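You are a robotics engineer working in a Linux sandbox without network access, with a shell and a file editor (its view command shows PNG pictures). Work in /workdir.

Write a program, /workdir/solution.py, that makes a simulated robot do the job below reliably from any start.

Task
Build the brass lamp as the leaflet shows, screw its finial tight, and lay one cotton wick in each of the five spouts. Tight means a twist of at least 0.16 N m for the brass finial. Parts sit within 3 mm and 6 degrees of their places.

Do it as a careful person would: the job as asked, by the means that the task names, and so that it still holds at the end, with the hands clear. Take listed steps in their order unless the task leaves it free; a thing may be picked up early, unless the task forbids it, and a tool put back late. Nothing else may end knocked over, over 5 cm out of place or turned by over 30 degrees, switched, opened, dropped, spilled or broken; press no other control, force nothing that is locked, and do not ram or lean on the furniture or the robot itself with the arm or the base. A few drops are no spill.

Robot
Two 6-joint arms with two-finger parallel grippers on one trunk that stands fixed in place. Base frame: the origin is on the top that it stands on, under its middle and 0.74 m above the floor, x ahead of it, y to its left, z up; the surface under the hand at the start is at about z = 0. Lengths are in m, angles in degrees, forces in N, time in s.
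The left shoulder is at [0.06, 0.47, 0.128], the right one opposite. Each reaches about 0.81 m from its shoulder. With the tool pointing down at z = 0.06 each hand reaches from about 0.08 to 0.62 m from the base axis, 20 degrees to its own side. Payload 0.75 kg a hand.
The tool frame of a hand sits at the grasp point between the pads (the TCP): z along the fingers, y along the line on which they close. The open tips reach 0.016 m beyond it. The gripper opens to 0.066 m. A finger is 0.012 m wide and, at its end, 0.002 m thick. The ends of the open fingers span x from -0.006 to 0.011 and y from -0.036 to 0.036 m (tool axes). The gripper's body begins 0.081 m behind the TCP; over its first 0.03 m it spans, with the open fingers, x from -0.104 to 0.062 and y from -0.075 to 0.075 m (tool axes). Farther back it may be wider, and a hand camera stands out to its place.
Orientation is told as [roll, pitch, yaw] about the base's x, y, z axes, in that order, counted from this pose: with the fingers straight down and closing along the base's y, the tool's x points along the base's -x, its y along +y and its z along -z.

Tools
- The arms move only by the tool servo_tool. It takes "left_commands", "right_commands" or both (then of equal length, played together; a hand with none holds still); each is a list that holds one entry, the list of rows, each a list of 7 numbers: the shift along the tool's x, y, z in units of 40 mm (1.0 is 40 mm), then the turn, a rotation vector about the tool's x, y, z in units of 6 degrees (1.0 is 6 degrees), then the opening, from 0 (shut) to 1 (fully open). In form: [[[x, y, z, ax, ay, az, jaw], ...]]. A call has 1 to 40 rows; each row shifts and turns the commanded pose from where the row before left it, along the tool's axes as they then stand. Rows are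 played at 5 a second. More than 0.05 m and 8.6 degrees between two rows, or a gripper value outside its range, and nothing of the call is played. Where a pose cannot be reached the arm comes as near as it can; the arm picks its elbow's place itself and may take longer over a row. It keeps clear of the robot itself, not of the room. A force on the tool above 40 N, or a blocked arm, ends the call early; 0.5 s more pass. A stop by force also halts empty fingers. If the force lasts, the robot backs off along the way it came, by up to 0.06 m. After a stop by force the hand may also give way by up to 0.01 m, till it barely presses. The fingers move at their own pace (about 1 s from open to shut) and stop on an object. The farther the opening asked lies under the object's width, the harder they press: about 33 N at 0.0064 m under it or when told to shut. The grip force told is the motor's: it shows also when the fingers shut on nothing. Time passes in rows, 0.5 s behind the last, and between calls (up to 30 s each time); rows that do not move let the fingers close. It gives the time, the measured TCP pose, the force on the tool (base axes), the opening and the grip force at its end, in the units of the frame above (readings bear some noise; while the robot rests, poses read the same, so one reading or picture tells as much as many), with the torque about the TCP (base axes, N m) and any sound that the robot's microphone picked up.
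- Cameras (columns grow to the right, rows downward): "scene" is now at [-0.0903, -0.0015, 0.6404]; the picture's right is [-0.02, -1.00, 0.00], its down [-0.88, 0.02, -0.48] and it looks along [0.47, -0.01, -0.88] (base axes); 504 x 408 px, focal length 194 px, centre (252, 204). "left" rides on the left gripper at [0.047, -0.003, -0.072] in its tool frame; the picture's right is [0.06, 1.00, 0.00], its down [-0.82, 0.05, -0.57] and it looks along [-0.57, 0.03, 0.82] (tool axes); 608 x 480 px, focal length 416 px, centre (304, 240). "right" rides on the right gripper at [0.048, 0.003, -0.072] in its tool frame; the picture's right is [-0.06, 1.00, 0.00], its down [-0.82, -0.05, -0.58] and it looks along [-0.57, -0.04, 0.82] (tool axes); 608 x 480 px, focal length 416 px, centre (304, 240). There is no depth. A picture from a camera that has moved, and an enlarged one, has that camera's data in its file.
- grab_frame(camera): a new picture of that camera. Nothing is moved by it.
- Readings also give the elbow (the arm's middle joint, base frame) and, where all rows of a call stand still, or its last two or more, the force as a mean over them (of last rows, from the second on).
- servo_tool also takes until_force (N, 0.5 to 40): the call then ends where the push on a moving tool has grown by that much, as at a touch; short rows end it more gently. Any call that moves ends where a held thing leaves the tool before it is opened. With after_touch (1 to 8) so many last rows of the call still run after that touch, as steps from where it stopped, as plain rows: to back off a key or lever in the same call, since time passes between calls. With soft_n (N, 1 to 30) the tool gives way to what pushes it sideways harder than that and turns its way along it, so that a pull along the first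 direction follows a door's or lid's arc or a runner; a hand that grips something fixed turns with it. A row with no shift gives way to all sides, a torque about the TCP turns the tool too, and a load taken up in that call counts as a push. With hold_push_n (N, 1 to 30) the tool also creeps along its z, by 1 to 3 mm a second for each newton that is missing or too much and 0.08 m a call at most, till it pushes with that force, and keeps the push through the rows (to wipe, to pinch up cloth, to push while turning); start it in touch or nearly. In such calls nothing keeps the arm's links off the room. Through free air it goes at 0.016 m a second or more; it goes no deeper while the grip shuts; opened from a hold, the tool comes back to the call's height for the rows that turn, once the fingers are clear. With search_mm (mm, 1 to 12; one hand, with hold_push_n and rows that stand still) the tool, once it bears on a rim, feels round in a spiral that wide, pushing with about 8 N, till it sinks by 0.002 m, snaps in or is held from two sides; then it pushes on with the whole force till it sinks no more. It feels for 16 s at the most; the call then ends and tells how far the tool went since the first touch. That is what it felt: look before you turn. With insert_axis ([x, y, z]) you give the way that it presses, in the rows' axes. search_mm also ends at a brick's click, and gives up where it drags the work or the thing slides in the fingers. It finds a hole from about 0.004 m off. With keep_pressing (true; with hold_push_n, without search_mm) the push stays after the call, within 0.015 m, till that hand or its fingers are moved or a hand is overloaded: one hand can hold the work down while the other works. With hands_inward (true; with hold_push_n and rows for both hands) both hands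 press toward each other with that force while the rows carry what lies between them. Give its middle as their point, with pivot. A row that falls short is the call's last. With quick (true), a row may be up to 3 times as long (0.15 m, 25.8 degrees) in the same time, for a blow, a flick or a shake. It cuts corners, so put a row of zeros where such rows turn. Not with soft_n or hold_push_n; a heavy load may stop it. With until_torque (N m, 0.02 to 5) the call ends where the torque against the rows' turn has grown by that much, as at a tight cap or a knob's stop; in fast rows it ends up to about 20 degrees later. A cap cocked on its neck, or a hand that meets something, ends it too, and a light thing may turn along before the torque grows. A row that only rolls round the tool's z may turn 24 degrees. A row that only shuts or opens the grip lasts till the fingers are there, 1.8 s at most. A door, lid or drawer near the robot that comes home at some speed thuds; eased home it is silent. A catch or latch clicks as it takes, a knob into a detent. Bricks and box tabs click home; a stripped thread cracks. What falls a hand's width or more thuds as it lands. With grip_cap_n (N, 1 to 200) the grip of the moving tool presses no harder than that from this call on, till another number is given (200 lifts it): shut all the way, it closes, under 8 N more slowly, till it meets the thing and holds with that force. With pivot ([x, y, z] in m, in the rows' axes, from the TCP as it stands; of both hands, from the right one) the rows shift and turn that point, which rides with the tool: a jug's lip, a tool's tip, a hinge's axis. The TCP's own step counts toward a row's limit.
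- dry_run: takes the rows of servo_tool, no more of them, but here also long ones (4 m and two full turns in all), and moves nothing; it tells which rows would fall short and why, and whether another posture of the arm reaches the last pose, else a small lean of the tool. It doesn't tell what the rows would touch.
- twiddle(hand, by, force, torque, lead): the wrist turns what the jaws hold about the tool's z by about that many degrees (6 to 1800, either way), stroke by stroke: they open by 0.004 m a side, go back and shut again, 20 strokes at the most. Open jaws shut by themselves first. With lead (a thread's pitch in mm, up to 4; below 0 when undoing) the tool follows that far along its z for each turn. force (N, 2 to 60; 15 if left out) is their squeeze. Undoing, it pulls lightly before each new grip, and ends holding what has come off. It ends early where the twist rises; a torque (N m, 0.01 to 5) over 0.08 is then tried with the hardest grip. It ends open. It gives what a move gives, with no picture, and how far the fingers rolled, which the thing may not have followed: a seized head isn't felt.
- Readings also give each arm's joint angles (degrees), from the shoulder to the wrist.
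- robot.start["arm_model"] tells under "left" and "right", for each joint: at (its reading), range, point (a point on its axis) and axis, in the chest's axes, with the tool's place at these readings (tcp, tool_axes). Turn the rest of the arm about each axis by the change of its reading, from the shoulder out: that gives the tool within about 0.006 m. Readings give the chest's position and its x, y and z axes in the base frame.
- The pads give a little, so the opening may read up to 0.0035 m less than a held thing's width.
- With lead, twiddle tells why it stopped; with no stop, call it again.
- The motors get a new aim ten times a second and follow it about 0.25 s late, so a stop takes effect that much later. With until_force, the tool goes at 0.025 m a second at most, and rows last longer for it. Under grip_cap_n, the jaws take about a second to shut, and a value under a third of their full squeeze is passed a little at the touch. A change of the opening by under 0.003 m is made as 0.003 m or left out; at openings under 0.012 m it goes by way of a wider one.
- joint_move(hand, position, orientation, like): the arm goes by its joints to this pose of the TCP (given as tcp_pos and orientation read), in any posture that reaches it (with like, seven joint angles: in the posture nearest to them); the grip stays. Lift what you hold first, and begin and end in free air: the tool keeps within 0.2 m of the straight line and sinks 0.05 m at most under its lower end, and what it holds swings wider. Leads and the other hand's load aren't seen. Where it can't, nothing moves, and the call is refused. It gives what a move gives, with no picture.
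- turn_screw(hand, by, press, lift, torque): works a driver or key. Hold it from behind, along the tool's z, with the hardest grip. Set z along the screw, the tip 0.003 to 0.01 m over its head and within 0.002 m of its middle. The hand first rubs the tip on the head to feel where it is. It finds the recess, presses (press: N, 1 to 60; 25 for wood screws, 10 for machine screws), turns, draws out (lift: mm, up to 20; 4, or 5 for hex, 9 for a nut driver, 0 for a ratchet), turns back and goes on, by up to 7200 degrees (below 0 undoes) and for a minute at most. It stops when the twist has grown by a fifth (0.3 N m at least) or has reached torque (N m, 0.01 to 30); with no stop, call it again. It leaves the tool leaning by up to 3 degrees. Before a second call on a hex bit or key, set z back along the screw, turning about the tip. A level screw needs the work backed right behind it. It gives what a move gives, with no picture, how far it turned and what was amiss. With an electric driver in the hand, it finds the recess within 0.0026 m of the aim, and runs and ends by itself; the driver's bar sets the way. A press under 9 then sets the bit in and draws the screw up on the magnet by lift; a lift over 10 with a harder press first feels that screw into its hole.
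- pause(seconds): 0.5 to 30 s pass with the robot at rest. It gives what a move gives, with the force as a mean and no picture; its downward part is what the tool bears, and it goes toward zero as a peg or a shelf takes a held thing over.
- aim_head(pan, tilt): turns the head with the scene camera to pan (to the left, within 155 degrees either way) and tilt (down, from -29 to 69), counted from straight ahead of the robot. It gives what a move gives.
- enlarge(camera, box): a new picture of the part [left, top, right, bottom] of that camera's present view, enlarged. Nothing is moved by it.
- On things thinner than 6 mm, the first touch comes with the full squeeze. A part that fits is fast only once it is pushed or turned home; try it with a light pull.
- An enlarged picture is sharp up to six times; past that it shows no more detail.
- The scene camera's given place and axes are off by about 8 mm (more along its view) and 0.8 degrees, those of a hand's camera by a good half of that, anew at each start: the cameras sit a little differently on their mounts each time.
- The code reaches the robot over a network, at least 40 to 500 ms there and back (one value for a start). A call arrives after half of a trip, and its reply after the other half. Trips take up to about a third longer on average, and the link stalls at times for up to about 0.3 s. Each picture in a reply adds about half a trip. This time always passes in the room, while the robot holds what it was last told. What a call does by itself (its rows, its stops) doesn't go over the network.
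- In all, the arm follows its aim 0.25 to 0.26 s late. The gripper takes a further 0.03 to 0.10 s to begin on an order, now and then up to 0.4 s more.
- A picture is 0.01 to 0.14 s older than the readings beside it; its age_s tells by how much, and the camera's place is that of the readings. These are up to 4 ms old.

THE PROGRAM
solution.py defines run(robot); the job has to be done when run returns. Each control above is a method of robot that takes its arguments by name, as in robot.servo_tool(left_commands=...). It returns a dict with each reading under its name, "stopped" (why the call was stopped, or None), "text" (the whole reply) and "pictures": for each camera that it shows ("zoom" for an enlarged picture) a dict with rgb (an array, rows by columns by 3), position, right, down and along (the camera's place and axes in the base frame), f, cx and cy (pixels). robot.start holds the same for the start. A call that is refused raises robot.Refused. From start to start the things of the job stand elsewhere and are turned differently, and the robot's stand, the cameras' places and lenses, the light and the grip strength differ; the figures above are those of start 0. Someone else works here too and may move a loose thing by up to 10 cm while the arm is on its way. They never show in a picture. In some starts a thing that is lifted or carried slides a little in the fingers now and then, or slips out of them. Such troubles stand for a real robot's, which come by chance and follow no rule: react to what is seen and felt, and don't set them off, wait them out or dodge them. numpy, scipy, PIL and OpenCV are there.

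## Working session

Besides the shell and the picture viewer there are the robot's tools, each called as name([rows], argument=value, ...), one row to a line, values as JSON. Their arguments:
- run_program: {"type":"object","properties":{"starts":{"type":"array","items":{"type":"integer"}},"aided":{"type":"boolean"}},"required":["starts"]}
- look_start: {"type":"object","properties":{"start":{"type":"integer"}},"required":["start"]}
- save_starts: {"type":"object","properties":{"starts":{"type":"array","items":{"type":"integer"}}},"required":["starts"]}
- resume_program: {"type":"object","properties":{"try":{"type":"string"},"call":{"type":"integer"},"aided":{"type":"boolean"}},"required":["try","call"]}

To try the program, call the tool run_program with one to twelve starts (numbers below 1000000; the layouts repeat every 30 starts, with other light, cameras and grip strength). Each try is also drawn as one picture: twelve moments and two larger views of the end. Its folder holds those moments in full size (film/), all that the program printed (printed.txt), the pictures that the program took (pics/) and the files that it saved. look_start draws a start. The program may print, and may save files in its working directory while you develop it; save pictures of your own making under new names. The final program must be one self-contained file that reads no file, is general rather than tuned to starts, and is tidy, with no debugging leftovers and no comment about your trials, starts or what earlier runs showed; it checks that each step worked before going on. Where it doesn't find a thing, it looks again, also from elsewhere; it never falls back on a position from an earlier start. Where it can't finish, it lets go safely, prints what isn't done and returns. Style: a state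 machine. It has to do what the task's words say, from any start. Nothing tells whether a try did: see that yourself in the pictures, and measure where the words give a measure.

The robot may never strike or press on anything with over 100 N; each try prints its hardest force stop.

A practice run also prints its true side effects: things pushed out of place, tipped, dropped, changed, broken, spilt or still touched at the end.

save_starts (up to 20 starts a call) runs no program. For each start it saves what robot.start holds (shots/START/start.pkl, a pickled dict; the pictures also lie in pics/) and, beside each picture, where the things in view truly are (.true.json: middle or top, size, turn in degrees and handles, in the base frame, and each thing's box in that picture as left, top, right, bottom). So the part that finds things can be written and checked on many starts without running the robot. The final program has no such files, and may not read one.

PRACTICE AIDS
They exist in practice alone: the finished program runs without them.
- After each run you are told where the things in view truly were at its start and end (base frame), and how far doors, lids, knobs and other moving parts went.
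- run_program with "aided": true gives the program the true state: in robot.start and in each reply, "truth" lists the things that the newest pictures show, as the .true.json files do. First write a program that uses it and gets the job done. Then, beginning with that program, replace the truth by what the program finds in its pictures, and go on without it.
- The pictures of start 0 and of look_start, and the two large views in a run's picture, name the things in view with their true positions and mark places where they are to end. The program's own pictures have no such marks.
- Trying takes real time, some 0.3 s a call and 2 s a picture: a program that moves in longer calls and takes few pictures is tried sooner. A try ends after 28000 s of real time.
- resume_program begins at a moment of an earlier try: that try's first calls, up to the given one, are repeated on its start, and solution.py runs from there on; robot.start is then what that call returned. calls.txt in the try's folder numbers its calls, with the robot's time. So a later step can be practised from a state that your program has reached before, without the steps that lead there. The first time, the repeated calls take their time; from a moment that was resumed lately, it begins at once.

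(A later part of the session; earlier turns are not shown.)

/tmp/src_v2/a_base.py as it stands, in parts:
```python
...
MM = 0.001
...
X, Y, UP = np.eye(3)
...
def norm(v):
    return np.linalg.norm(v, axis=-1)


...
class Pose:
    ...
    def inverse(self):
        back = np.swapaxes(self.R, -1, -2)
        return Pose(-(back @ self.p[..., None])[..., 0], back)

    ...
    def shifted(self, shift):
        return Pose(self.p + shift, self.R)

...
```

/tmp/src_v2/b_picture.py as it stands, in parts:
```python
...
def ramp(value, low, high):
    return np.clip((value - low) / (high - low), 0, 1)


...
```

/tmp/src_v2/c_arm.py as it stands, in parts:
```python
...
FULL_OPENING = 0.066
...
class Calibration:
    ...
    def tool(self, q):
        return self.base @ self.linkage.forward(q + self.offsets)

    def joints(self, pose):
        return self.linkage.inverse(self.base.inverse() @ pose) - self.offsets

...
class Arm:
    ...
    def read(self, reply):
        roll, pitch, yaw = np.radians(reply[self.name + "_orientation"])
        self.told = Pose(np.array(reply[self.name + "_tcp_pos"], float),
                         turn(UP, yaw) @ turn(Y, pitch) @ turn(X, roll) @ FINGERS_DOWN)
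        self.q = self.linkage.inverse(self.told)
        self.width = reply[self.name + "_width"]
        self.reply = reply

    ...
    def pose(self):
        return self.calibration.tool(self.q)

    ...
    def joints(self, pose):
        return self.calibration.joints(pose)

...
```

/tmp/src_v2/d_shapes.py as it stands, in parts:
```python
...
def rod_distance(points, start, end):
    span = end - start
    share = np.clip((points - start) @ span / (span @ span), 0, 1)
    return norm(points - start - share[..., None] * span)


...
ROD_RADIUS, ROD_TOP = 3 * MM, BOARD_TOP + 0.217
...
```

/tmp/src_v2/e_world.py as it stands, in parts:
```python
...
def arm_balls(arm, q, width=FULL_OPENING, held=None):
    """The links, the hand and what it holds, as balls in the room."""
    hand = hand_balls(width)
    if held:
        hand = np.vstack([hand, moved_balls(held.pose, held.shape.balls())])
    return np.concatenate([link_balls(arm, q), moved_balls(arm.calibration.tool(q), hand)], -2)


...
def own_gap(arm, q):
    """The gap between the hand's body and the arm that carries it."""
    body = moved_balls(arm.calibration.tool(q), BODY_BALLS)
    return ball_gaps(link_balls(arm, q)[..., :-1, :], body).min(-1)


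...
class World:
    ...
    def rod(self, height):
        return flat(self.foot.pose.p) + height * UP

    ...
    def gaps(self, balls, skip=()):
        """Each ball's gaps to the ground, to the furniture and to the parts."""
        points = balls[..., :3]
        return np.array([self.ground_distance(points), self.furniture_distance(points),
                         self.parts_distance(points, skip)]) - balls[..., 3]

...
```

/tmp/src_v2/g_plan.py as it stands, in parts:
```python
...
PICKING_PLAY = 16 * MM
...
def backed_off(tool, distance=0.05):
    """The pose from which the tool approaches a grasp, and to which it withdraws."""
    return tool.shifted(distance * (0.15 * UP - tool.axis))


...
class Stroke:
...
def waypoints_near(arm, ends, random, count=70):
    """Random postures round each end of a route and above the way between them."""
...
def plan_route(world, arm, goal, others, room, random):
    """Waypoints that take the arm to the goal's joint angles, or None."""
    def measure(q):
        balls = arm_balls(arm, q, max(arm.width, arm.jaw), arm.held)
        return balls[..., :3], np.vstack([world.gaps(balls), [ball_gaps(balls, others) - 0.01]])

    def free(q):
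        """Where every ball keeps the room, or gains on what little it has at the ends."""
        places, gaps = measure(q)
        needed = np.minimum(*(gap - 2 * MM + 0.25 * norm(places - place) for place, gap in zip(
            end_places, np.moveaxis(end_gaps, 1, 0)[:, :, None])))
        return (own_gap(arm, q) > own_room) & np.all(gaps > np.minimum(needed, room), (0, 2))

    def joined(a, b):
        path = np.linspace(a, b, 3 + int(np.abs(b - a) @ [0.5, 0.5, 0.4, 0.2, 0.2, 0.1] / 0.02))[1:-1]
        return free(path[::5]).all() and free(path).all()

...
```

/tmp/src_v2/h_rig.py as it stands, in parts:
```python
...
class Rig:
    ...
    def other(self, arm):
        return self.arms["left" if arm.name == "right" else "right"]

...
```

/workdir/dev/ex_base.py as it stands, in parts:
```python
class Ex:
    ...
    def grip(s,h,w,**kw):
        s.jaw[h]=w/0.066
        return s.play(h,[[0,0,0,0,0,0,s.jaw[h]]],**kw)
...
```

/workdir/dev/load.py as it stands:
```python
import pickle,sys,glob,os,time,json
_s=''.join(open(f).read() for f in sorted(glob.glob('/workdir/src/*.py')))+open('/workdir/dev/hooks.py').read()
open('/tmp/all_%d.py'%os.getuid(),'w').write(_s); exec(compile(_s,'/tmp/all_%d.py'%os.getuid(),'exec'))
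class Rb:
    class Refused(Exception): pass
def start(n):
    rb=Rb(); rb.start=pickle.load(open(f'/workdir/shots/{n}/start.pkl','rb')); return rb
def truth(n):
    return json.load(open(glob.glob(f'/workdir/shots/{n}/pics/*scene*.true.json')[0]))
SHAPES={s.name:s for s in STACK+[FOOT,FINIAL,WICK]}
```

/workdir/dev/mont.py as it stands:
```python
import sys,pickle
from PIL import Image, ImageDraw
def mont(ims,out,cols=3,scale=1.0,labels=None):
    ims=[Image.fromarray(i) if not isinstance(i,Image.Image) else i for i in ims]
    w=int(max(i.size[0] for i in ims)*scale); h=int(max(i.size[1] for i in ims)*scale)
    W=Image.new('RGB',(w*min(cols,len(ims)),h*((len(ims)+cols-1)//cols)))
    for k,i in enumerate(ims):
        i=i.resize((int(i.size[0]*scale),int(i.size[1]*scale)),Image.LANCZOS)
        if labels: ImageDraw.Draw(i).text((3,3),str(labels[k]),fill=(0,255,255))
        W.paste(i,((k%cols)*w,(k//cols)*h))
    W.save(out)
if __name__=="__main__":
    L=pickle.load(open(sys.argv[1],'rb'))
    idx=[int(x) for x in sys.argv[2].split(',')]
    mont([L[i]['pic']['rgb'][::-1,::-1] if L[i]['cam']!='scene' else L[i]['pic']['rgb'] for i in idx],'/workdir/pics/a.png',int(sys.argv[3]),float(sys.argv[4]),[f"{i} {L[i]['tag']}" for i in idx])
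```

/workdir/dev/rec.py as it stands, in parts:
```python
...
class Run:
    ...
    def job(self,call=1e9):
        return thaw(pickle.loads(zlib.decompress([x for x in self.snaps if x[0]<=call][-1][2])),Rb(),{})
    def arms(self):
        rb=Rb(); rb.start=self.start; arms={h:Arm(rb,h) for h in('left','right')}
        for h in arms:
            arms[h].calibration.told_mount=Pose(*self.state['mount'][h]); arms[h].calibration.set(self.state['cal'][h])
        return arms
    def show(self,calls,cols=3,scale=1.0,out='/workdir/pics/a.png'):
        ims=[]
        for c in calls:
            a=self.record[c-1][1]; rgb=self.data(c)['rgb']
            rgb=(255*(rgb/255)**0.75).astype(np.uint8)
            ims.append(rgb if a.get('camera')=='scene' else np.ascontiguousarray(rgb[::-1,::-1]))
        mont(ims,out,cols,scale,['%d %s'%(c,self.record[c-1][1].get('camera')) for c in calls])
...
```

```bash
cd /workdir; for d in runs/015*; do if grep -q "wick at" $d/printed.txt; then echo $d; awk '/plan wick/{f=1} f' $d/printed.txt | grep -E "plan wick|close look|at grasp|closed|in hand|dish|wick at|Setback" | cut -c1-150 | head -34; fi; done | head -110
```

```text
runs/015_start18
[2328  2916] plan wick lay_wick right 1.59 tilt 90.00 goal [ 27.23  65.8  213.73] [ 63.   6. 122.  -2.  51.  64.] [57. 26. 55.  0. 88. -9.]
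[2330  2923] close look [-0.68 -0.97  0.  ] 0.38
[2332  2926] at grasp [-1.18 -0.2  -0.04]
[2333  2928] closed 6.00 6.40 32.90
[2335  2930] in hand 0.54 0.57 84 [-2.06  1.42  3.12] [ 0.01 -1.05 -0.44] 6.00
[2337  2940] in hand 0.04 0.15 64 [-3.87 -2.66 -9.01] [-0.01 32.12  3.02] 6.00
[2338  2940] dish 0.39 28 [-2.1   0.21  0.68] [ 0.05  0.07 -0.  ]
[2341  2944] wick at [-9.94 -0.5  24.08] [-0.32  0.33  1.08] [4.2, 6.5, 1.3]
[2342  2944] dish 0.42 24 [-0.11 -0.26  0.13] [ 0.19  0.09 -6.42]
[2343  2946] wick at [-3.82 -2.29 27.09] [-2.78 -0.45  3.55] [4.8, 9.7, 5.6]
[2347  2949] plan wick lay_wick right 1.45 tilt 95.00 goal [ 70.99  -5.57 213.73] [  58.    2.  127.    4.   52. -124.] [  55.   27.   53.   -6.   96.
[2349  2961] close look [-2.21 -2.02  0.  ] 0.20
[2351  2964] at grasp [0.59 0.69 0.51]
[2352  2966] closed 6.00 6.40 33.30
[2354  2968] in hand 0.32 0.34 81 [ 2.27 -0.79  0.16] [ 0.11 -1.01  1.11] 6.00
[2356  2983] in hand 0.49 0.52 81 [ 2.05 -1.37  1.26] [-0.01  0.53 -0.13] 6.00
[2357  2983] dish 0.15 84 [-1.78 -0.89 -5.74] [-0.18 -0.69 -1.59]
Setback: the dish isn't seen well enough
[2369  3010] plan wick lay_wick right 1.47 tilt 90.00 goal [ 70.99  -5.57 213.73] [ 60.   1. 129.  -2.  49.  61.] [ 57.  20.  64. -10.  89.  62.]
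[2371  3017] close look [-0.65  0.97  0.  ] 0.07
[2373  3021] at grasp [ 0.33 -0.46 -0.02]
[2374  3022] closed 6.00 6.40 32.70
[2376  3024] in hand 0.48 0.53 83 [-1.54 -1.09  3.05] [-0.   -0.12  0.38] 6.00
[2378  3038] in hand 0.27 0.23 74 [-1.3   0.07 -1.08] [ 0.   -5.41 -0.95] 6.00
[2379  3038] dish 0.14 30 [-1.02  4.46 -0.05] [ 0.09  0.01 -1.82]
Setback: the dish isn't seen well enough
[2389  3060] plan wick lay_wick right 3.58 tilt 110.00 goal [ 70.99  -5.57 213.73] [ 49.   9. 121.  15.  63.  42.] [ 49.  31.  47.   7. 107.  57.]
[2391  3069] close look [-0.43  1.29  0.  ] 0.26
[2393  3074] at grasp [-0.44  0.32 -0.48]
[2394  3075] closed 6.00 6.40 32.80
[2396  3076] in hand 0.49 0.48 82 [ 0.39 -0.36  0.19] [-0.24 -2.89  0.66] 6.00
[2398  3087] in hand 0.49 0.38 84 [ 0.24 -0.08  0.31] [-0.16 -4.68  0.41] 6.00
[2399  3087] dish 0.11 44 [-1.65  3.89 -0.73] [-0.01  0.04 -2.95]
Setback: the dish isn't seen well enough
runs/015_start4
[377   723] plan wick lay_wick left 2.31 tilt 80.00 goal [ 49.41  51.28 213.73] [-81.  35.  75.  10.  71. -83.] [ -64.   21.   65.   19.  103. -105.]
[380   741] close look [ -5.49 -35.84   0.  ] 0.18
[380   741] close look [-1.82 -0.99  0.  ] 0.12
[382   745] at grasp [0.64 0.08 0.65]
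[383   746] closed 6.20 6.40 19.90
[385   748] in hand 0.51 0.55 64 [-1.48  0.02  4.52] [0.05 0.22 0.28] 6.20
[387   764] in hand 0.22 0.20 75 [-2.24  3.34  2.85] [-0.58 -4.31 -3.21] 5.90
[388   764] dish 0.95 22 [-0.28  0.57 -1.07] [-0.2   0.15  0.29]
[391   768] wick at [-6.41  0.21 25.01] [ 0.07 -0.21 -2.51] [-0.5, -0.1, 2.1]
[392   768] dish 0.89 14 [-0.1  -0.31  0.02] [0.03 0.06 0.26]
[393   770] wick at [-0.84  1.02 25.07] [ 1.3  -0.16  0.98] [0.5, 0.0, 3.6]
[397   773] plan wick lay_wick right 1.67 tilt 125.00 goal [ -9.41  17.65 204.7 ] [  61.   33.   87.   28.   81. -127.] [ 60.  38.  47.  37.  73. -59.
[399   782] close look [  0.09 -35.86   0.  ] 0.54
[399   782] close look [ 0.12 -0.56  0.  ] 0.25
[403   789] at grasp [-0.43  0.06  0.99]
[404   790] closed 6.20 6.40 19.60
[406   792] in hand 0.23 0.28 72 [-1.28  0.35 -1.83] [ 0.35 -7.45  0.48] 6.20
[409   804] in hand 0.20 0.23 73 [1.38 0.74 1.8 ] [ 2.01 -2.3   2.91] 6.20
[410   804] dish 0.94 24 [-0.93  1.03 -0.71] [-0.18  0.11  0.05]
[412   807] wick at [-8.69  0.44 27.13] [-0.17 -0.53 -0.23] [-6.6, -12.5, -4.5]
[413   807] dish 0.49 54 [-0.93  7.43 -0.78] [-1.57  0.03 -1.61]
[414   809] wick at [-2.57  0.4  25.41] [ 0.12 -1.02  2.45] [-3.7, -7.8, -2.0]
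[418   812] plan wick lay_wick left 3.59 tilt 75.00 goal [ 64.04 -31.14 213.73] [-84.  51.  46.  15.  84. -84.] [-64.  10.  81.  16.  71. -39.]
[421   832] close look [ -2.51 -35.17   0.  ] 0.26
[421   832] close look [-2.16 -0.46  0.  ] 0.00
[423   836] at grasp [ 0.66  0.04 -0.98]
[424   837] closed 6.20 6.40 19.50
[426   839] in hand 0.52 0.55 64 [-1.36  0.04  4.89] [-0.15  1.36 -0.54] 6.20
[428   843] in hand 0.26 0.33 75 [-0.97  3.41  3.27] [-1.23  1.54 -4.74] 6.20
[429   843] dish 0.84 22 [-0.98  0.96 -1.16] [ 0.17  0.11 -3.11]
[430   846] wick at [-8.47 -0.55 25.04] [-0.18  0.69 -0.5 ] [1.4, -2.3, 2.5]
[431   846] dish 0.84 12 [ 0.7  -0.39 -0.17] [-0.07 -0.15 -0.63]
[432   848] wick at [-0.89 -0.46 25.82] [0.25 0.38 0.9 ] [0.9, -3.0, 3.5]
[436   850] plan wick lay_wick right 4.12 tilt 105.00 goal [-70.11 -12.45 213.73] [  66.   14.  112.   14.   61. -119.] [70. 32. 48.  3. 81. 67.]
runs/015_start7
[421   859] plan wick lay_wick right 2.43 tilt 55.00 goal [ 28.9   65.08 213.73] [ 77.  28.  94. -37.  60.  97.] [ 56.  36.  48.  13.  53. -15.]
[423   865] close look [-1.38 -0.68  0.  ] 0.06
[425   870] at grasp [ 0.34 -0.45  0.67]
[426   872] closed 6.00 6.40 33.00
[428   873] in hand 0.52 0.58 77 [ 0.52 -1.58  1.67] [1.01 3.71 1.39] 6.00
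[430   882] in hand 0.44 0.46 68 [ 0.31 -1.17  1.82] [0.4  3.92 0.54] 6.00
[431   882] dish 0.92 20 [ 0.02 -0.83 -1.13] [-0.05 -0.03 -0.08]
[433   886] wick at [-8.84 -0.44 24.2 ] [-0.31  0.4   0.03] [-8.1, -12.1, -4.7]
[434   886] dish 0.85 24 [-1.03 -2.01  0.47] [ 0.38 -0.16 -0.58]
[435   888] wick at [-3.3   2.09 26.79] [ 1.33 -2.11  3.1 ] [8.2, 13.1, 3.8]
[439   892] plan wick lay_wick left 2.82 tilt 80.00 goal [ 70.83  -7.37 213.73] [-72.  48.  53.  10.  77. -72.] [-54.  26.  56.  15.  84. -45.]
[442   910] close look [ -0.33 -36.39   0.  ] 0.30
[442   910] close look [-0.55 -1.24  0.  ] 0.33
[444   915] at grasp [0.66 0.02 0.89]
[445   916] closed 6.00 6.40 32.80
[447   918] in hand 0.54 0.54 70 [-1.59  0.5   3.89] [0.01 2.26 0.1 ] 6.00
[449   925] in hand 0.23 0.37 61 [ -1.55   5.51 -16.19] [ -0.77 -31.    -5.66] 6.00
[450   925] dish 0.90 32 [0.68 0.35 0.04] [-0.28  0.39 -0.13]
[453   930] wick at [-9.07 -0.01 24.44] [0.04 0.06 0.19] [-5.9, 8.5, -4.0]
[454   930] dish 0.94 24 [0.3 0.2 0.1] [0.28 0.06 0.25]
[455   933] wick at [ 1.61  1.12 26.54] [-0.37 -1.06 -1.67] [-3.1, 4.3, 1.0]
[459   937] plan wick lay_wick left 3.98 tilt 80.00 goal [-14.88  13.37 204.7 ] [-71.  49.  52.   7.  68. -71.] [-52.  23.  59.   0.  98.  -7.]
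[461   942] close look [ -0.25 -35.83   0.  ] 0.28
[461   942] close look [-0.47 -0.62  0.  ] 0.26
[465   950] at grasp [ 0.81 -3.48  2.6 ]
[466   952] closed 5.20 6.40 33.00
[468   953] in hand 0.46 0.54 67 [-0.83 -4.46  3.72] [0.33 3.45 1.69] 5.20
[470   961] in hand 0.21 0.54 69 [-3.25 -4.14  7.31] [ 0.21 -2.98  1.39] 5.20
[471   961] dish 0.52 66 [0.79 0.29 0.77] [-0.15 -0.05 -0.41]
[472   964] wick at [-7.9  -1.35 28.  ] [-0.45  0.39 -0.79] [0.5, -1.8, 3.8]
[473   964] dish 0.45 67 [ 0.35  0.19 -0.07] [ 0.29 -0.9   0.86]
[474   966] wick at [ 0.98 -0.98 25.66] [ 0.94  0.74 -0.86] [7.0, -7.8, 7.9]
[478   969] plan wick lay_wick left 5.00 tilt 60.00 goal [ 14.88 -69.64 213.73] [-80.  55.  44.  30.  69. -88.] [-45.  13.  84. -26.  52.  46.]
[480   976] close look [ -0.54 -35.52   0.  ] 0.14
```

```bash
cd /workdir; python dev/rec.py 015_start7 423,428,430,431,434,436,438,449,450 3 0.8; grep -h "seated" runs/015*/printed.txt | awk '{printf "%s%s", $0, (NR%3?" | ":"\n")}' | sed 's/\[ *[0-9]* *[0-9]*\] seated//g' | cut -c1-150
```

```text
 0.66 [ 0.8   0.51 -0.5 ] |  0.62 [-0.04  0.31 -0.35] |  0.55 [-0.95  3.16  0.06]
 0.34 [-1.98  1.62  0.02] |  0.45 [-0.61 -0.2   1.64] |  0.78 [0.36 0.54 0.07]
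 0.54 [-0.17  3.24  0.02] |  0.59 [ 0.37  0.92 -0.73] |  0.60 [ 0.85  1.05 -2.44]
 0.68 [ 0.73  0.23 -1.53] |  0.52 [ 1.59  0.85 -1.75] |  0.62 [ 0.03  0.42 -1.08]
 0.59 [-0.5   1.02 -1.04] |  0.59 [ 0.29 -0.18 -1.43] |  0.59 [1.11 0.68 0.86]
 0.59 [ 0.59 -1.13 -0.56] |  0.49 [-0.32 -0.76  0.45] |  0.56 [-0.   -0.66  0.19]
 0.55 [0.66 0.07 0.83] |  0.41 [-0.34 -0.88  0.51] |  0.58 [0.35 0.15 0.56]
 0.74 [-0.95 -0.22  0.49] |  0.45 [0.78 0.26 0.15] |  0.68 [ 0.21  0.76 -1.55]
 0.53 [-0.31  0.51 -0.83] |  0.52 [ 1.6   1.98 -0.79] |  0.60 [ 0.87  0.14 -0.25]
 0.43 [ 0.51 -0.16  1.37] |  0.62 [-0.6  -0.15 -0.28] |  0.66 [0.9  0.65 1.03]
 0.71 [-0.06 -0.56 -1.64] |  0.47 [-0.23 -0.42 -0.32] |  0.68 [-0.52 -1.04 -0.06]
 0.43 [ 1.74  1.23 -0.26] |  0.65 [-0.14 -0.85  0.67] |  0.48 [-0.02  0.38  1.  ]
 0.68 [0.26 0.02 0.41] |  0.68 [-0.54 -1.08 -0.48] |  0.25 [ 0.24 -0.11  0.31]Traceback (most recent call last):
  File "/workdir/dev/rec.py", line 39, in <module>
    if len(sys.argv)>2: r.show([int(c) for c in sys.argv[2].split(',')],int(sys.argv[3]) if len(sys.argv)>3 else 3,float(sys.argv[4]) if len(sys.argv)>4 else 1)
                        ~~~~~~^^^^^^^^^^^^^^^^^^^^^^^^^^^^^^^^^^^^^^^^^^^^^^^^^^^^^^^^^^^^^^^^^^^^^^^^^^^^^^^^^^^^^^^^^^^^^^^^^^^^^^^^^^^^^^^^^^^^^^^^^^^^^^^^^^
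  File "/workdir/dev/rec.py", line 27, in show
    a=self.record[c-1][1]; rgb=self.data(c)['rgb']
                               ~~~~~~~~~^^^
  File "/workdir/dev/rec.py", line 14, in data
    p=dict(list(self.record[call-1][2]['pictures'].values())[0]); p['rgb']=np.array(Image.open(self.files[call]).convert('RGB')); return p
           ~~~~~~~~~~~~~~~~~~~~~~~~~~~~~~~~~~~~~~~~~~~~~~~~~^^^
IndexError: list index out of range
```

View /workdir/pics/a.png

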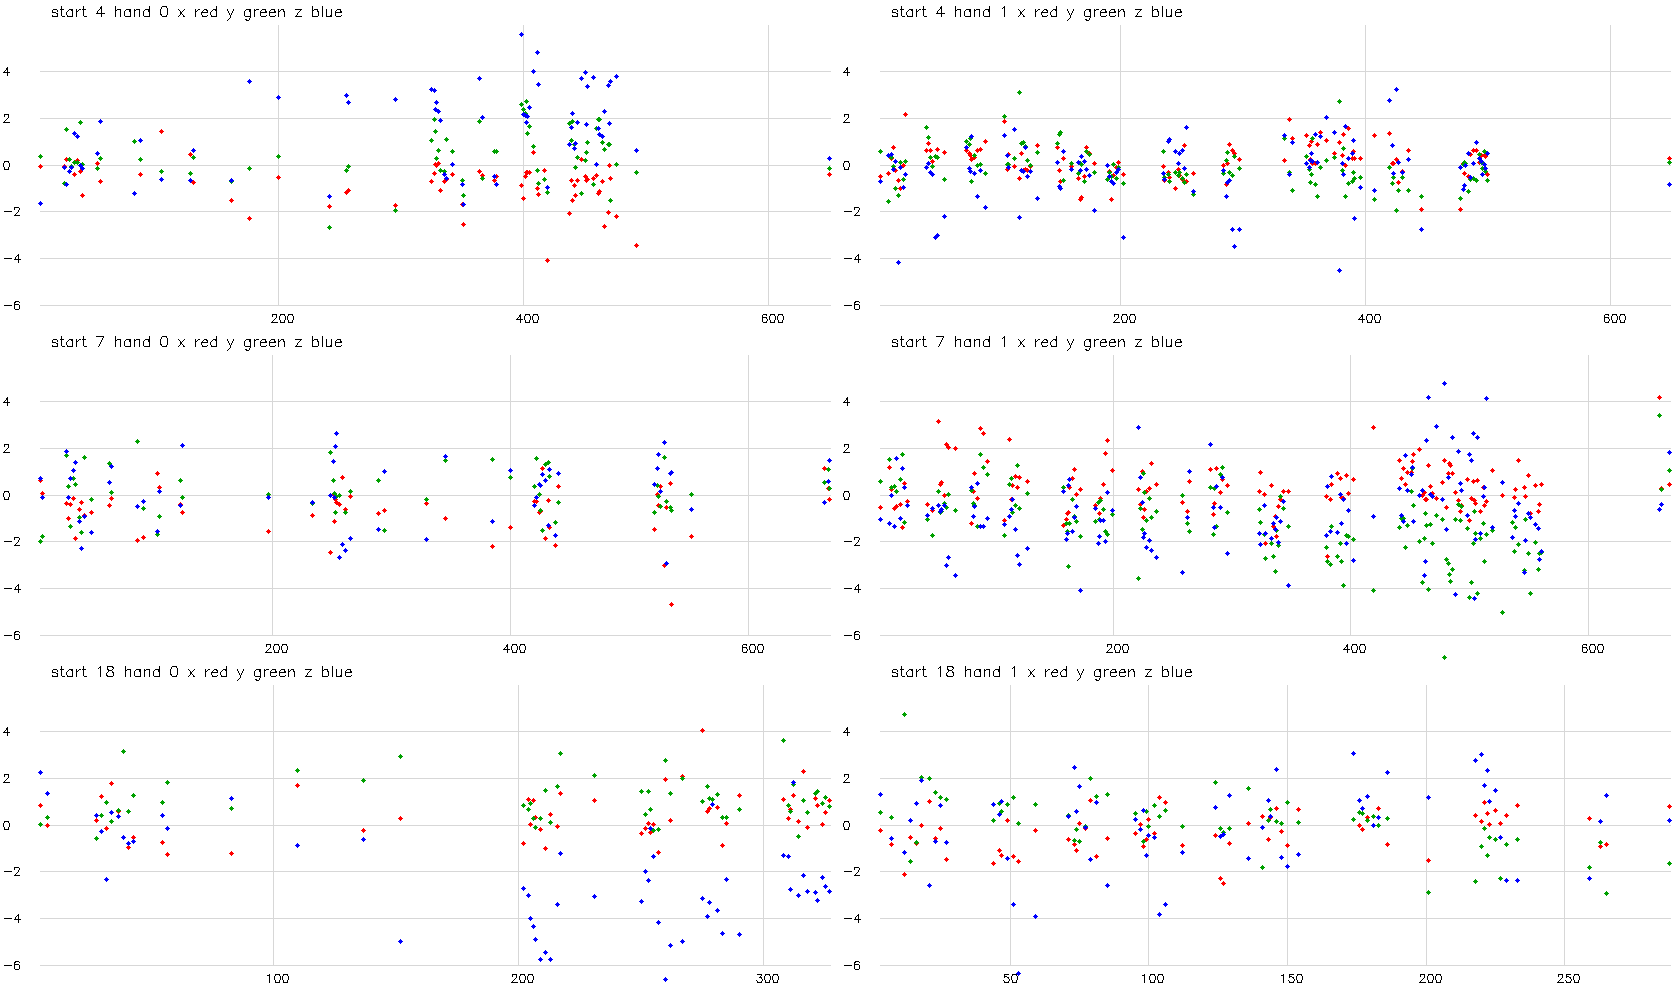

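```bash
cd /workdir; python - <<'E'
import sys; sys.argv=['x']
exec(open('dev/rec.py').read().split("if __name__")[0])
r=Run('015_start7'); c=[c for c in r.files if 420<c<460]; print(c)
r.show(c[:12],4,0.7)
E
```

```text
[421, 423, 428, 430, 431, 434, 436, 439, 442, 447, 449, 450, 454, 456, 459]
```

View /workdir/pics/a.png

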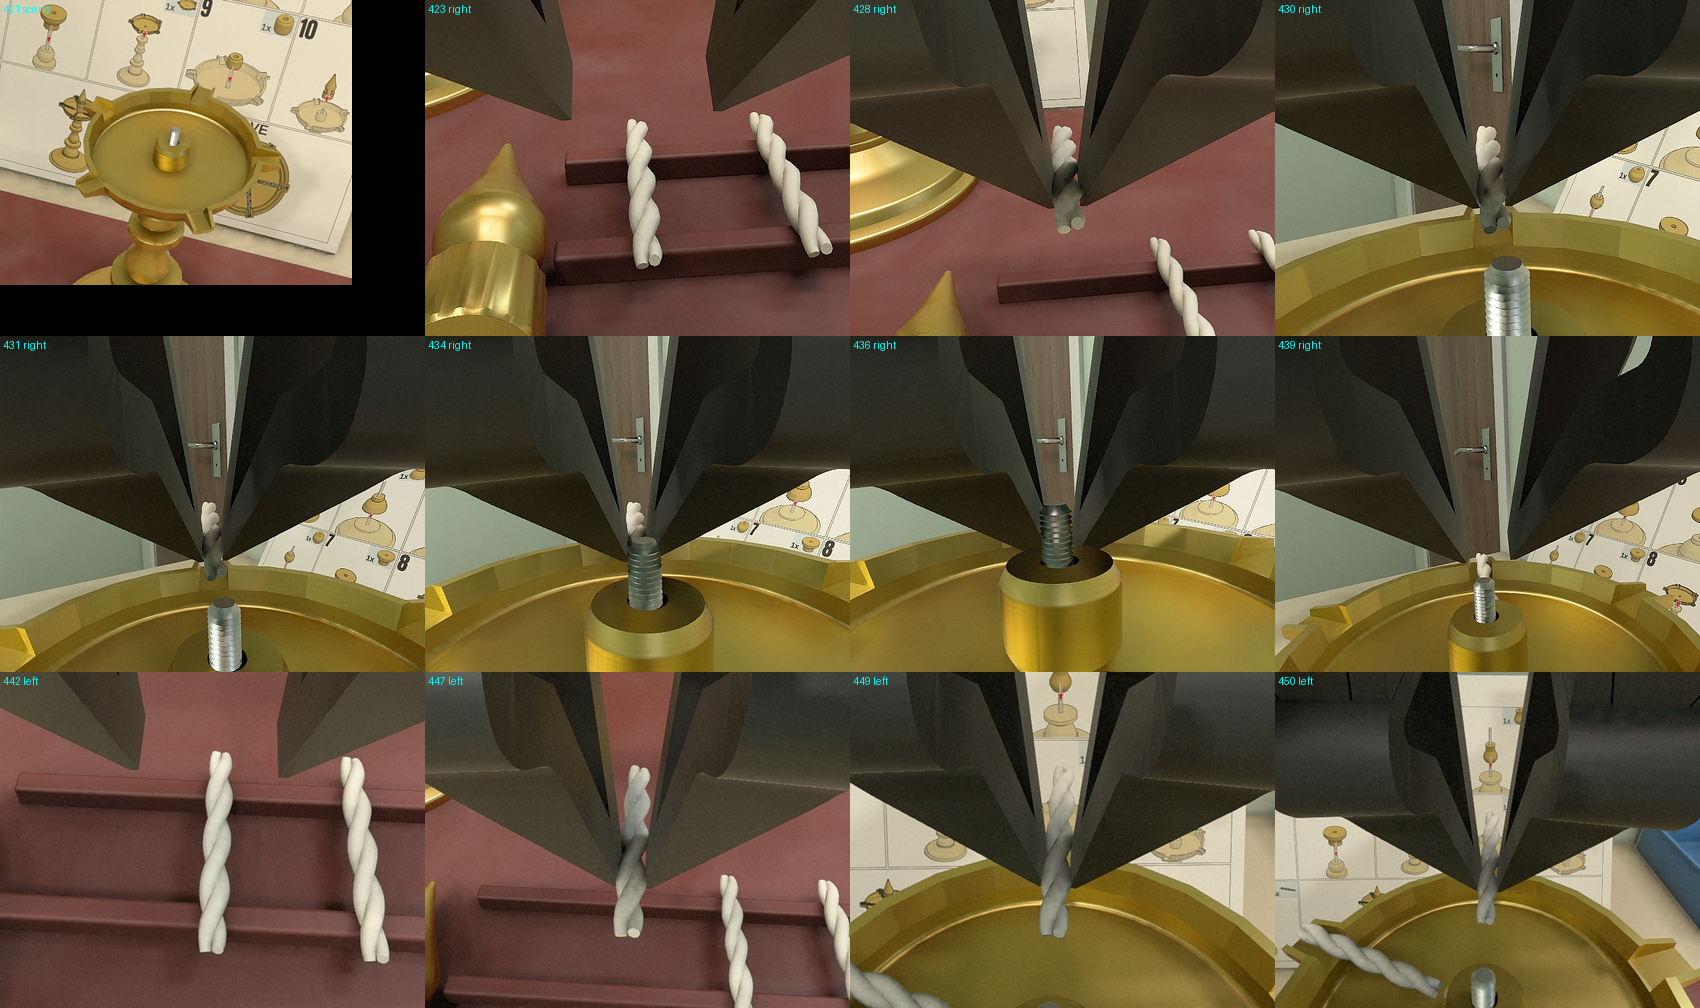

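```bash
cd /workdir; grep -H -B4 "Setback" runs/015*/printed.txt | cut -c1-210 | sed 's/runs.015_//; s/.printed.txt//' | grep -E "Setback|STATE" | head -70
```

```text
start1-[447   980] STATE screw
start1:Setback: the finial isn't between the fingers
start1-[517  1098] STATE screw
start1:Setback: the finial isn't between the fingers
start1-[594  1223] STATE screw
start1:Setback: the finial isn't between the fingers
start1:Setback: the wick isn't in the fingers as it should be
start13:Setback: the small collar doesn't go down the rod
start13:Setback: the small collar doesn't go down the rod
start13:Setback: the right arm was stopped: stopped in row 5 (right hand): the held thing left the tool; the commanded pose is now the measured one
start13-[362   727] STATE choose
start13-[362   727] STATE pick
start13:Setback: the top sleeve is no longer where it was
start13-[383   776] STATE thread
start13:Setback: the left arm finds no free way
start13:Setback: the top sleeve and the rod aren't seen well enough
start13-[416   862] STATE recover
start13-[417   865] STATE put_back
start13:Setback: the left arm finds no free way
start18-[130   268] STATE thread
start18:Setback: the left arm was stopped: stopped in row 5 (left hand): the held thing left the tool; the commanded pose is now the measured one
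start18-[2354  2968] STATE lay_wick
start18:Setback: the dish isn't seen well enough
start18-[2376  3024] STATE lay_wick
start18:Setback: the dish isn't seen well enough
start18-[2396  3076] STATE lay_wick
start18:Setback: the dish isn't seen well enough
start18-[2417  3128] STATE lay_wick
start18:Setback: the dish isn't seen well enough
start4-[103   207] STATE pick
start4:Setback: the vase piece isn't in the fingers as it should be
start4-[154   309] STATE thread
start4:Setback: the left arm was stopped: stopped in row 4 (left hand): the held thing left the tool; the commanded pose is now the measured one
start4:Setback: the stem bead doesn't go down the rod
start7-[ 42   101] STATE choose
start7-[ 42   101] STATE pick
start7:Setback: the bell piece is no longer where it was
start7-[103   234] STATE choose
start7-[103   234] STATE pick
start7:Setback: the left arm finds no free way
start7:Setback: the top sleeve doesn't go down the rod
start7:Setback: the top sleeve doesn't go down the rod
start7-[542  1101] STATE start_finial
start7:Setback: the left arm can't go straight there
start7-[654  1323] STATE screw
start7:Setback: the finial isn't between the fingers
```

```bash
cd /workdir; sed -n '/\[383/,$p' runs/015_start13/printed.txt | cut -c1-220 | head -40; echo; sed -n '/\[103 /,/\[125/p' runs/015_start7/printed.txt | cut -c1-220 | head; cat > dev/t28.py <<'E'
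import sys
args=sys.argv[1:]; sys.argv=['x']
exec(open('/workdir/dev/rec.py').read().split("if __name__")[0])
r=Run(args[0]); job=r.job(int(args[1])); W=job.world
print([ (s[0],s[1]) for s in r.snaps if abs(s[0]-int(args[1]))<40])
for h,a in job.arms.items():
    print(h,np.degrees(a.q).round(),a.pose.p,a.held and a.held.shape.name,'gaps',W.gaps(arm_balls(a,a.q,a.width,a.held)).min(-1)/MM,'own',own_gap(a,a.q)/MM,'shunned',[np.degrees(s).round() for s in a.shunned])
    for s in a.shunned: print('   shunned gaps',W.gaps(arm_balls(a,s,a.width,a.held)).min(-1)/MM,own_gap(a,s)/MM,a.calibration.tool(s).p)
print('rod',W.rod(0))
E
python dev/t28.py 015_start13 395; python dev/t28.py 015_start13 417; python dev/t28.py 015_start7 104
```

```text
[383   776] in hand 0.72 0.72 47 [0.13 0.07 1.11] [ 0.09  0.21 -0.12] 21.70
[383   776] STATE thread
Setback: the left arm finds no free way
[384   781] STATE recover
[385   796] STATE put_back
[388   802] STATE survey
[392   807] foot again 0.72 63 [ 0.01 -0.06 -0.09]
[392   807]    foot [332.91  28.49  28.  ] 0.00 0.00
[392   807]    finial [206.59  17.17  23.54] 90.51 0.79
[392   807]    wick [223.11 -77.05  23.2 ] 90.00 0.00
[392   807]    wick [ 222.69 -112.15   23.2 ] 90.00 0.00
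[392   807]    wick [ 222.7  -147.23   23.2 ] 90.00 0.00
[392   807]    wick [ 222.68 -182.31   23.2 ] 90.00 0.00
[392   807]    wick [ 222.57 -217.37   23.2 ] 90.00 0.00
[392   807] STATE calibrate_arms
[392   807] STATE choose
[392   807] STATE search
[398   818] STATE choose
[398   818] plan top sleeve thread left 2.65 tilt 60.00 goal [0. 0. 1.] [-67.  23. 106. -30.  72. -46.] [-76.  14.  92.  62.  65. -94.]
[398   818] STATE pick
[400   825] close look 0.67 [-0.43 -0.11 -1.21] [-0.05 -0.36  0.98]
[402   830] at grasp [-0.19  0.45  0.75]
[403   831] closed 22.00 23.00 28.40
[405   833] in hand 0.86 0.86 46 [0.17 0.79 0.65] [ 0.01 -0.01 -0.02] 22.00
[405   833] STATE thread
[407   851] in hand 0.82 0.82 46 [ 0.01 -0.01 -0.02] [ 0.03  0.07 -0.05] 22.00
[409   853]   sight left sup 0.85 n 45 rod 0.50 0.263 miss -6.29 (model -5.80) lean -0.2 (-0.2) dz -0.0 [-0.21 -0.98]
[411   858]   sight right sup 0.04 n 73 rod 3.40 0.178 miss 7.65 (model 7.75) lean -13.7 (0.5) dz 2.8 [0.99 0.15]
[413   860]   sight right sup 0.04 n 71 rod 2.70 0.184 miss 5.48 (model 7.69) lean -2.8 (0.5) dz -0.5 [0.99 0.13]
[415   862]   sight right sup 0.05 n 62 rod 3.10 0.162 miss 5.77 (model 7.72) lean -15.4 (0.5) dz 1.4 [0.99 0.14]
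[416   862]   sight right sup 0.07 n 71 rod 2.60 0.193 miss 5.56 (model 7.72) lean 1.2 (0.5) dz -1.7 [0.99 0.14]
Setback: the top sleeve and the rod aren't seen well enough
[416   862] STATE recover
[417   865] STATE put_back
Setback: the left arm finds no free way
[419   876] STATE end

[103   234] seated 0.68 [-0.52 -1.04 -0.06]
[103   234] STATE choose
[103   234] plan vase piece thread left 0.56 tilt 35.00 goal [0. 0. 1.] [ -45.   27.   92.   36.   75. -116.] [-64.  26.  77.  36.  76. -91.]
[103   234] STATE pick
Setback: the left arm finds no free way
[105   255] STATE recover
[107   261] STATE survey
[111   266] foot again 0.74 64 [ 0.  -0.1 -0.1]
[111   266]    foot [384.79  57.07  28.  ] 0.00 0.00
[111   266]    oil dish [ 413.91 -123.17   24.73] 0.27 0.95
[(362, 'choose'), (362, 'pick'), (364, 'recover'), (367, 'survey'), (372, 'calibrate_arms'), (372, 'choose'), (372, 'search'), (376, 'choose'), (376, 'pick'), (383, 'thread'), (384, 'recover'), (385, 'put_back'), (388, 'survey'), (392, 'calibrate_arms'), (392, 'choose'), (392, 'search'), (398, 'choose'), (398, 'pick'), (405, 'thread'), (416, 'recover'), (417, 'put_back'), (419, 'end')]
left [-11. -20.  99.   1.  80.  -1.] [0.38 0.41 0.3 ] None gaps [238.53  78.53  60.  ] own 64.57802506343798 shunned [array([-47.,   2.,  96., -45.,  42.,  54.]), array([-47.,   4., 103., -54.,  36.,  65.])]
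   shunned gaps [236.21  76.21  29.91] 80.89891561177721 [0.33 0.03 0.27]
   shunned gaps [193.18  75.2    5.  ] 80.54818620352847 [0.33 0.03 0.22]
right [ 10. -20. 100.  -0.  80.   0.] [ 0.38 -0.42  0.3 ] None gaps [241.97  81.97  60.  ] own 64.36089132935068 shunned []
rod [0.33 0.03 0.  ]
[(383, 'thread'), (384, 'recover'), (385, 'put_back'), (388, 'survey'), (392, 'calibrate_arms'), (392, 'choose'), (392, 'search'), (398, 'choose'), (398, 'pick'), (405, 'thread'), (416, 'recover'), (417, 'put_back'), (419, 'end')]
left [-74.  12.  87.  58.  66. -86.] [0.34 0.03 0.26] top sleeve gaps [225.63  68.21   8.81] own 65.18861107784001 shunned [array([-47.,   2.,  96., -45.,  42.,  54.]), array([-47.,   4., 103., -54.,  36.,  65.])]
   shunned gaps [233.66  76.21  17.46] 80.89891561177721 [0.33 0.03 0.27]
   shunned gaps [185.66  75.2   -3.43] 80.54818620352847 [0.33 0.03 0.22]
right [ 43.  13.  61.  28.  89. -54.] [ 0.35 -0.09  0.32] None gaps [229.75  69.75  60.  ] own 59.40237173909062 shunned []
rod [0.33 0.03 0.  ]
[(78, 'choose'), (78, 'pick'), (86, 'thread'), (103, 'choose'), (103, 'pick'), (105, 'recover'), (107, 'survey'), (111, 'calibrate_arms'), (111, 'choose'), (111, 'pick'), (118, 'thread')]
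left [ -75.   38.   69.   53.   93. -111.] [0.34 0.03 0.13] None gaps [101.35  68.58  38.95] own 37.00446768699164 shunned []
right [ 29.  27.  59.  58.  86. -86.] [ 0.43 -0.08  0.27] None gaps [207.24  53.6   60.  ] own 55.62643598069654 shunned []
rod [0.38 0.06 0.  ]
```

```bash
cd /workdir; cat > dev/t29.py <<'E'
import sys
args=sys.argv[1:]; sys.argv=['x']
exec(open('/workdir/dev/rec.py').read().split("if __name__")[0])
def case(tag,call):
    r=Run(tag); job=r.job(call); W=job.world; plan=job.plan; a=plan.arm
    if call==383: goal=a.joints((plan.goal@plan.grip).shifted((ROD_TOP+.02-plan.goal.p[2])*UP+a.bias))
    elif call==417: goal=a.joints((plan.part.pose@plan.grip).shifted(.04*UP)); a.held.pose=plan.grip.inverse()
    else: a.jaw=min(plan.width+PICKING_PLAY,FULL_OPENING); goal=a.joints(backed_off(plan.part.pose@plan.grip))
    o=job.other(a); o.q=np.radians([-10*o.side,-20,100,0,80,0]); others=arm_balls(o,o.q,o.width)
    print(tag,call,'from',np.degrees(a.q).round(),a.pose.p,'to',np.degrees(goal).round(),a.calibration.tool(goal).p)
    for q in(a.q,goal): print('  gaps',W.gaps(arm_balls(a,q,max(a.width,a.jaw),a.held)).min(-1)/MM,own_gap(a,q)/MM)
    for room in(.02,.01,.005):
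        t0=time.time(); res=[plan_route(W,a,goal,others,room,np.random.default_rng(k)) for k in range(8)]
        print('  room',room,[None if x is None else len(x) for x in res],'%.2f s each'%((time.time()-t0)/8))
for c in(('015_start13',383),('015_start13',417),('015_start7',103)): case(*c)
E
OMP_NUM_THREADS=1 python dev/t29.py
```

```text
015_start13 383 from [-63.  17. 109. -38.  74. -36.] [0.12 0.11 0.06] to [-47.   2.  96. -45.  42.  54.] [0.33 0.03 0.27]
  gaps [36.4  63.61 56.21] 71.59496160302113
  gaps [233.34  76.21  16.44] 80.89891561177721
  room 0.02 [None, None, None, None, None, None, None, None] 5.71 s each
  room 0.01 [None, None, 2, 2, 2, None, None, 3] 4.89 s each
  room 0.005 [2, None, 2, 2, None, 3, 2, 3] 4.58 s each
015_start13 417 from [-74.  12.  87.  58.  66. -86.] [0.34 0.03 0.26] to [-67.  18. 104. -29.  77. -50.] [0.11 0.11 0.06]
  gaps [225.3   68.21   8.54] 65.18861107784001
  gaps [35.39 62.62 58.06] 69.56633335163704
  room 0.02 [None, None, None, None, None, None, 3, None] 5.67 s each
  room 0.01 [None, None, None, None, None, None, 2, None] 5.97 s each
  room 0.005 [2, None, 2, 2, 2, 2, 2, 2] 3.92 s each
015_start7 103 from [ -75.   38.   69.   53.   93. -111.] [0.34 0.03 0.13] to [ -48.   24.   86.   34.   84. -114.] [0.43 0.2  0.11]
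  gaps [101.35  68.58  38.95] 37.00446768699164
  gaps [81.47 43.22 26.32] 41.35016657375597
  room 0.02 [None, None, None, None, None, None, 3, None] 4.35 s each
  room 0.01 [2, None, None, None, None, None, None, None] 3.86 s each
  room 0.005 [2, None, None, None, None, None, 2, None] 3.54 s each
```

```bash
cd /workdir; rm -rf /tmp/src_v3; cp -r src /tmp/src_v3; python - <<'E'
import re
p='src/g_plan.py'; s=open(p).read()
old=s[s.index("    def joined(a, b):"):]
new='''    def obstacle(a, b):
        """A posture between a and b that isn't free, or None."""
        path = np.linspace(a, b, 3 + int(np.abs(b - a) @ [0.5, 0.5, 0.4, 0.2, 0.2, 0.1] / 0.02))[1:-1]
        for some in (path[::5], path):
            blocked = some[~free(some)]
            if len(blocked):
                return blocked[len(blocked) // 2]
        return None

    ends = np.array([arm.q, goal])
    end_places, end_gaps = measure(ends)
    own_room = min(0, own_gap(arm, ends).min() - 3 * MM)
    if obstacle(*ends) is None:
        return ends[1:]
    nodes = waypoints_near(arm, ends, random)
    nodes = np.vstack([ends, nodes[free(nodes)]])
    weights = np.array([2, 2, 2, 1, 1, 0.5])
    starts = (nodes * weights)[:, None]
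    stops = starts.swapaxes(0, 1)
    lengths = norm(stops - starts) + 0.3
    checked = np.zeros(lengths.shape, bool)
    for _ in range(150):
        onward, route = dijkstra(lengths, indices=1, return_predecessors=True)[1], [0]
        if onward[0] < 0:
            break
        while route[-1] != 1:
            route.append(onward[route[-1]])
        for a, b in sorted(zip(route, route[1:]), key=min):
            blocked = None if checked[a, b] else obstacle(nodes[a], nodes[b])
            if blocked is not None:
                lengths[a, b] = lengths[b, a] = np.inf
                lengths += 0.3 * ~checked * ramp(rod_distance(blocked * weights, starts, stops), 0.35, 0)
                break
            checked[a, b] = checked[b, a] = True
        else:
            return nodes[route[1:]]
    return None


'''
s=s.replace(old,new); open(p,'w').write(s)
p='src/d_shapes.py'; s=open(p).read()
s=s.replace('''    span = end - start
    share = np.clip((points - start) @ span / (span @ span), 0, 1)
''','''    span = end - start
    share = np.clip(np.sum((points - start) * span, -1) / (np.sum(span ** 2, -1) + 1e-12), 0, 1)
''')
open(p,'w').write(s)
E
python dev/build.py; cat dev/load.py; OMP_NUM_THREADS=1 python dev/t29.py
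```

```text
2360 lines
import pickle,sys,glob,os,time,json
_s=''.join(open(f).read() for f in sorted(glob.glob('/workdir/src/*.py')))+open('/workdir/dev/hooks.py').read()
open('/tmp/all_%d.py'%os.getuid(),'w').write(_s); exec(compile(_s,'/tmp/all_%d.py'%os.getuid(),'exec'))
class Rb:
    class Refused(Exception): pass
def start(n):
    rb=Rb(); rb.start=pickle.load(open(f'/workdir/shots/{n}/start.pkl','rb')); return rb
def truth(n):
    return json.load(open(glob.glob(f'/workdir/shots/{n}/pics/*scene*.true.json')[0]))
SHAPES={s.name:s for s in STACK+[FOOT,FINIAL,WICK]}
015_start13 383 from [-63.  17. 109. -38.  74. -36.] [0.12 0.11 0.06] to [-47.   2.  96. -45.  42.  54.] [0.33 0.03 0.27]
  gaps [36.4  63.61 56.21] 71.59496160302113
  gaps [233.34  76.21  16.44] 80.89891561177721
  room 0.02 [3, 3, 3, 4, 3, 3, 3, 4] 1.17 s each
  room 0.01 [3, 3, 2, 2, 3, 3, 3, 3] 0.99 s each
  room 0.005 [2, 3, 2, 2, 3, 3, 3, 2] 1.01 s each
015_start13 417 from [-74.  12.  87.  58.  66. -86.] [0.34 0.03 0.26] to [-67.  18. 104. -29.  77. -50.] [0.11 0.11 0.06]
  gaps [225.3   68.21   8.54] 65.18861107784001
  gaps [35.39 62.62 58.06] 69.56633335163704
  room 0.02 [3, 3, 3, 3, 3, 3, 3, 3] 1.02 s each
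  room 0.01 [3, 3, 3, 3, 3, 3, 3, 3] 0.99 s each
  room 0.005 [3, 3, 3, 3, 3, 3, 3, 3] 1.01 s each
015_start7 103 from [ -75.   38.   69.   53.   93. -111.] [0.34 0.03 0.13] to [ -48.   24.   86.   34.   84. -114.] [0.43 0.2  0.11]
  gaps [101.35  68.58  38.95] 37.00446768699164
  gaps [81.47 43.22 26.32] 41.35016657375597
  room 0.02 [3, 3, 3, 3, 3, 3, 3, 3] 0.74 s each
  room 0.01 [2, 3, 3, 3, 3, 3, 3, 3] 0.71 s each
  room 0.005 [2, 2, 3, 3, 2, 3, 2, 3] 0.62 s each
```

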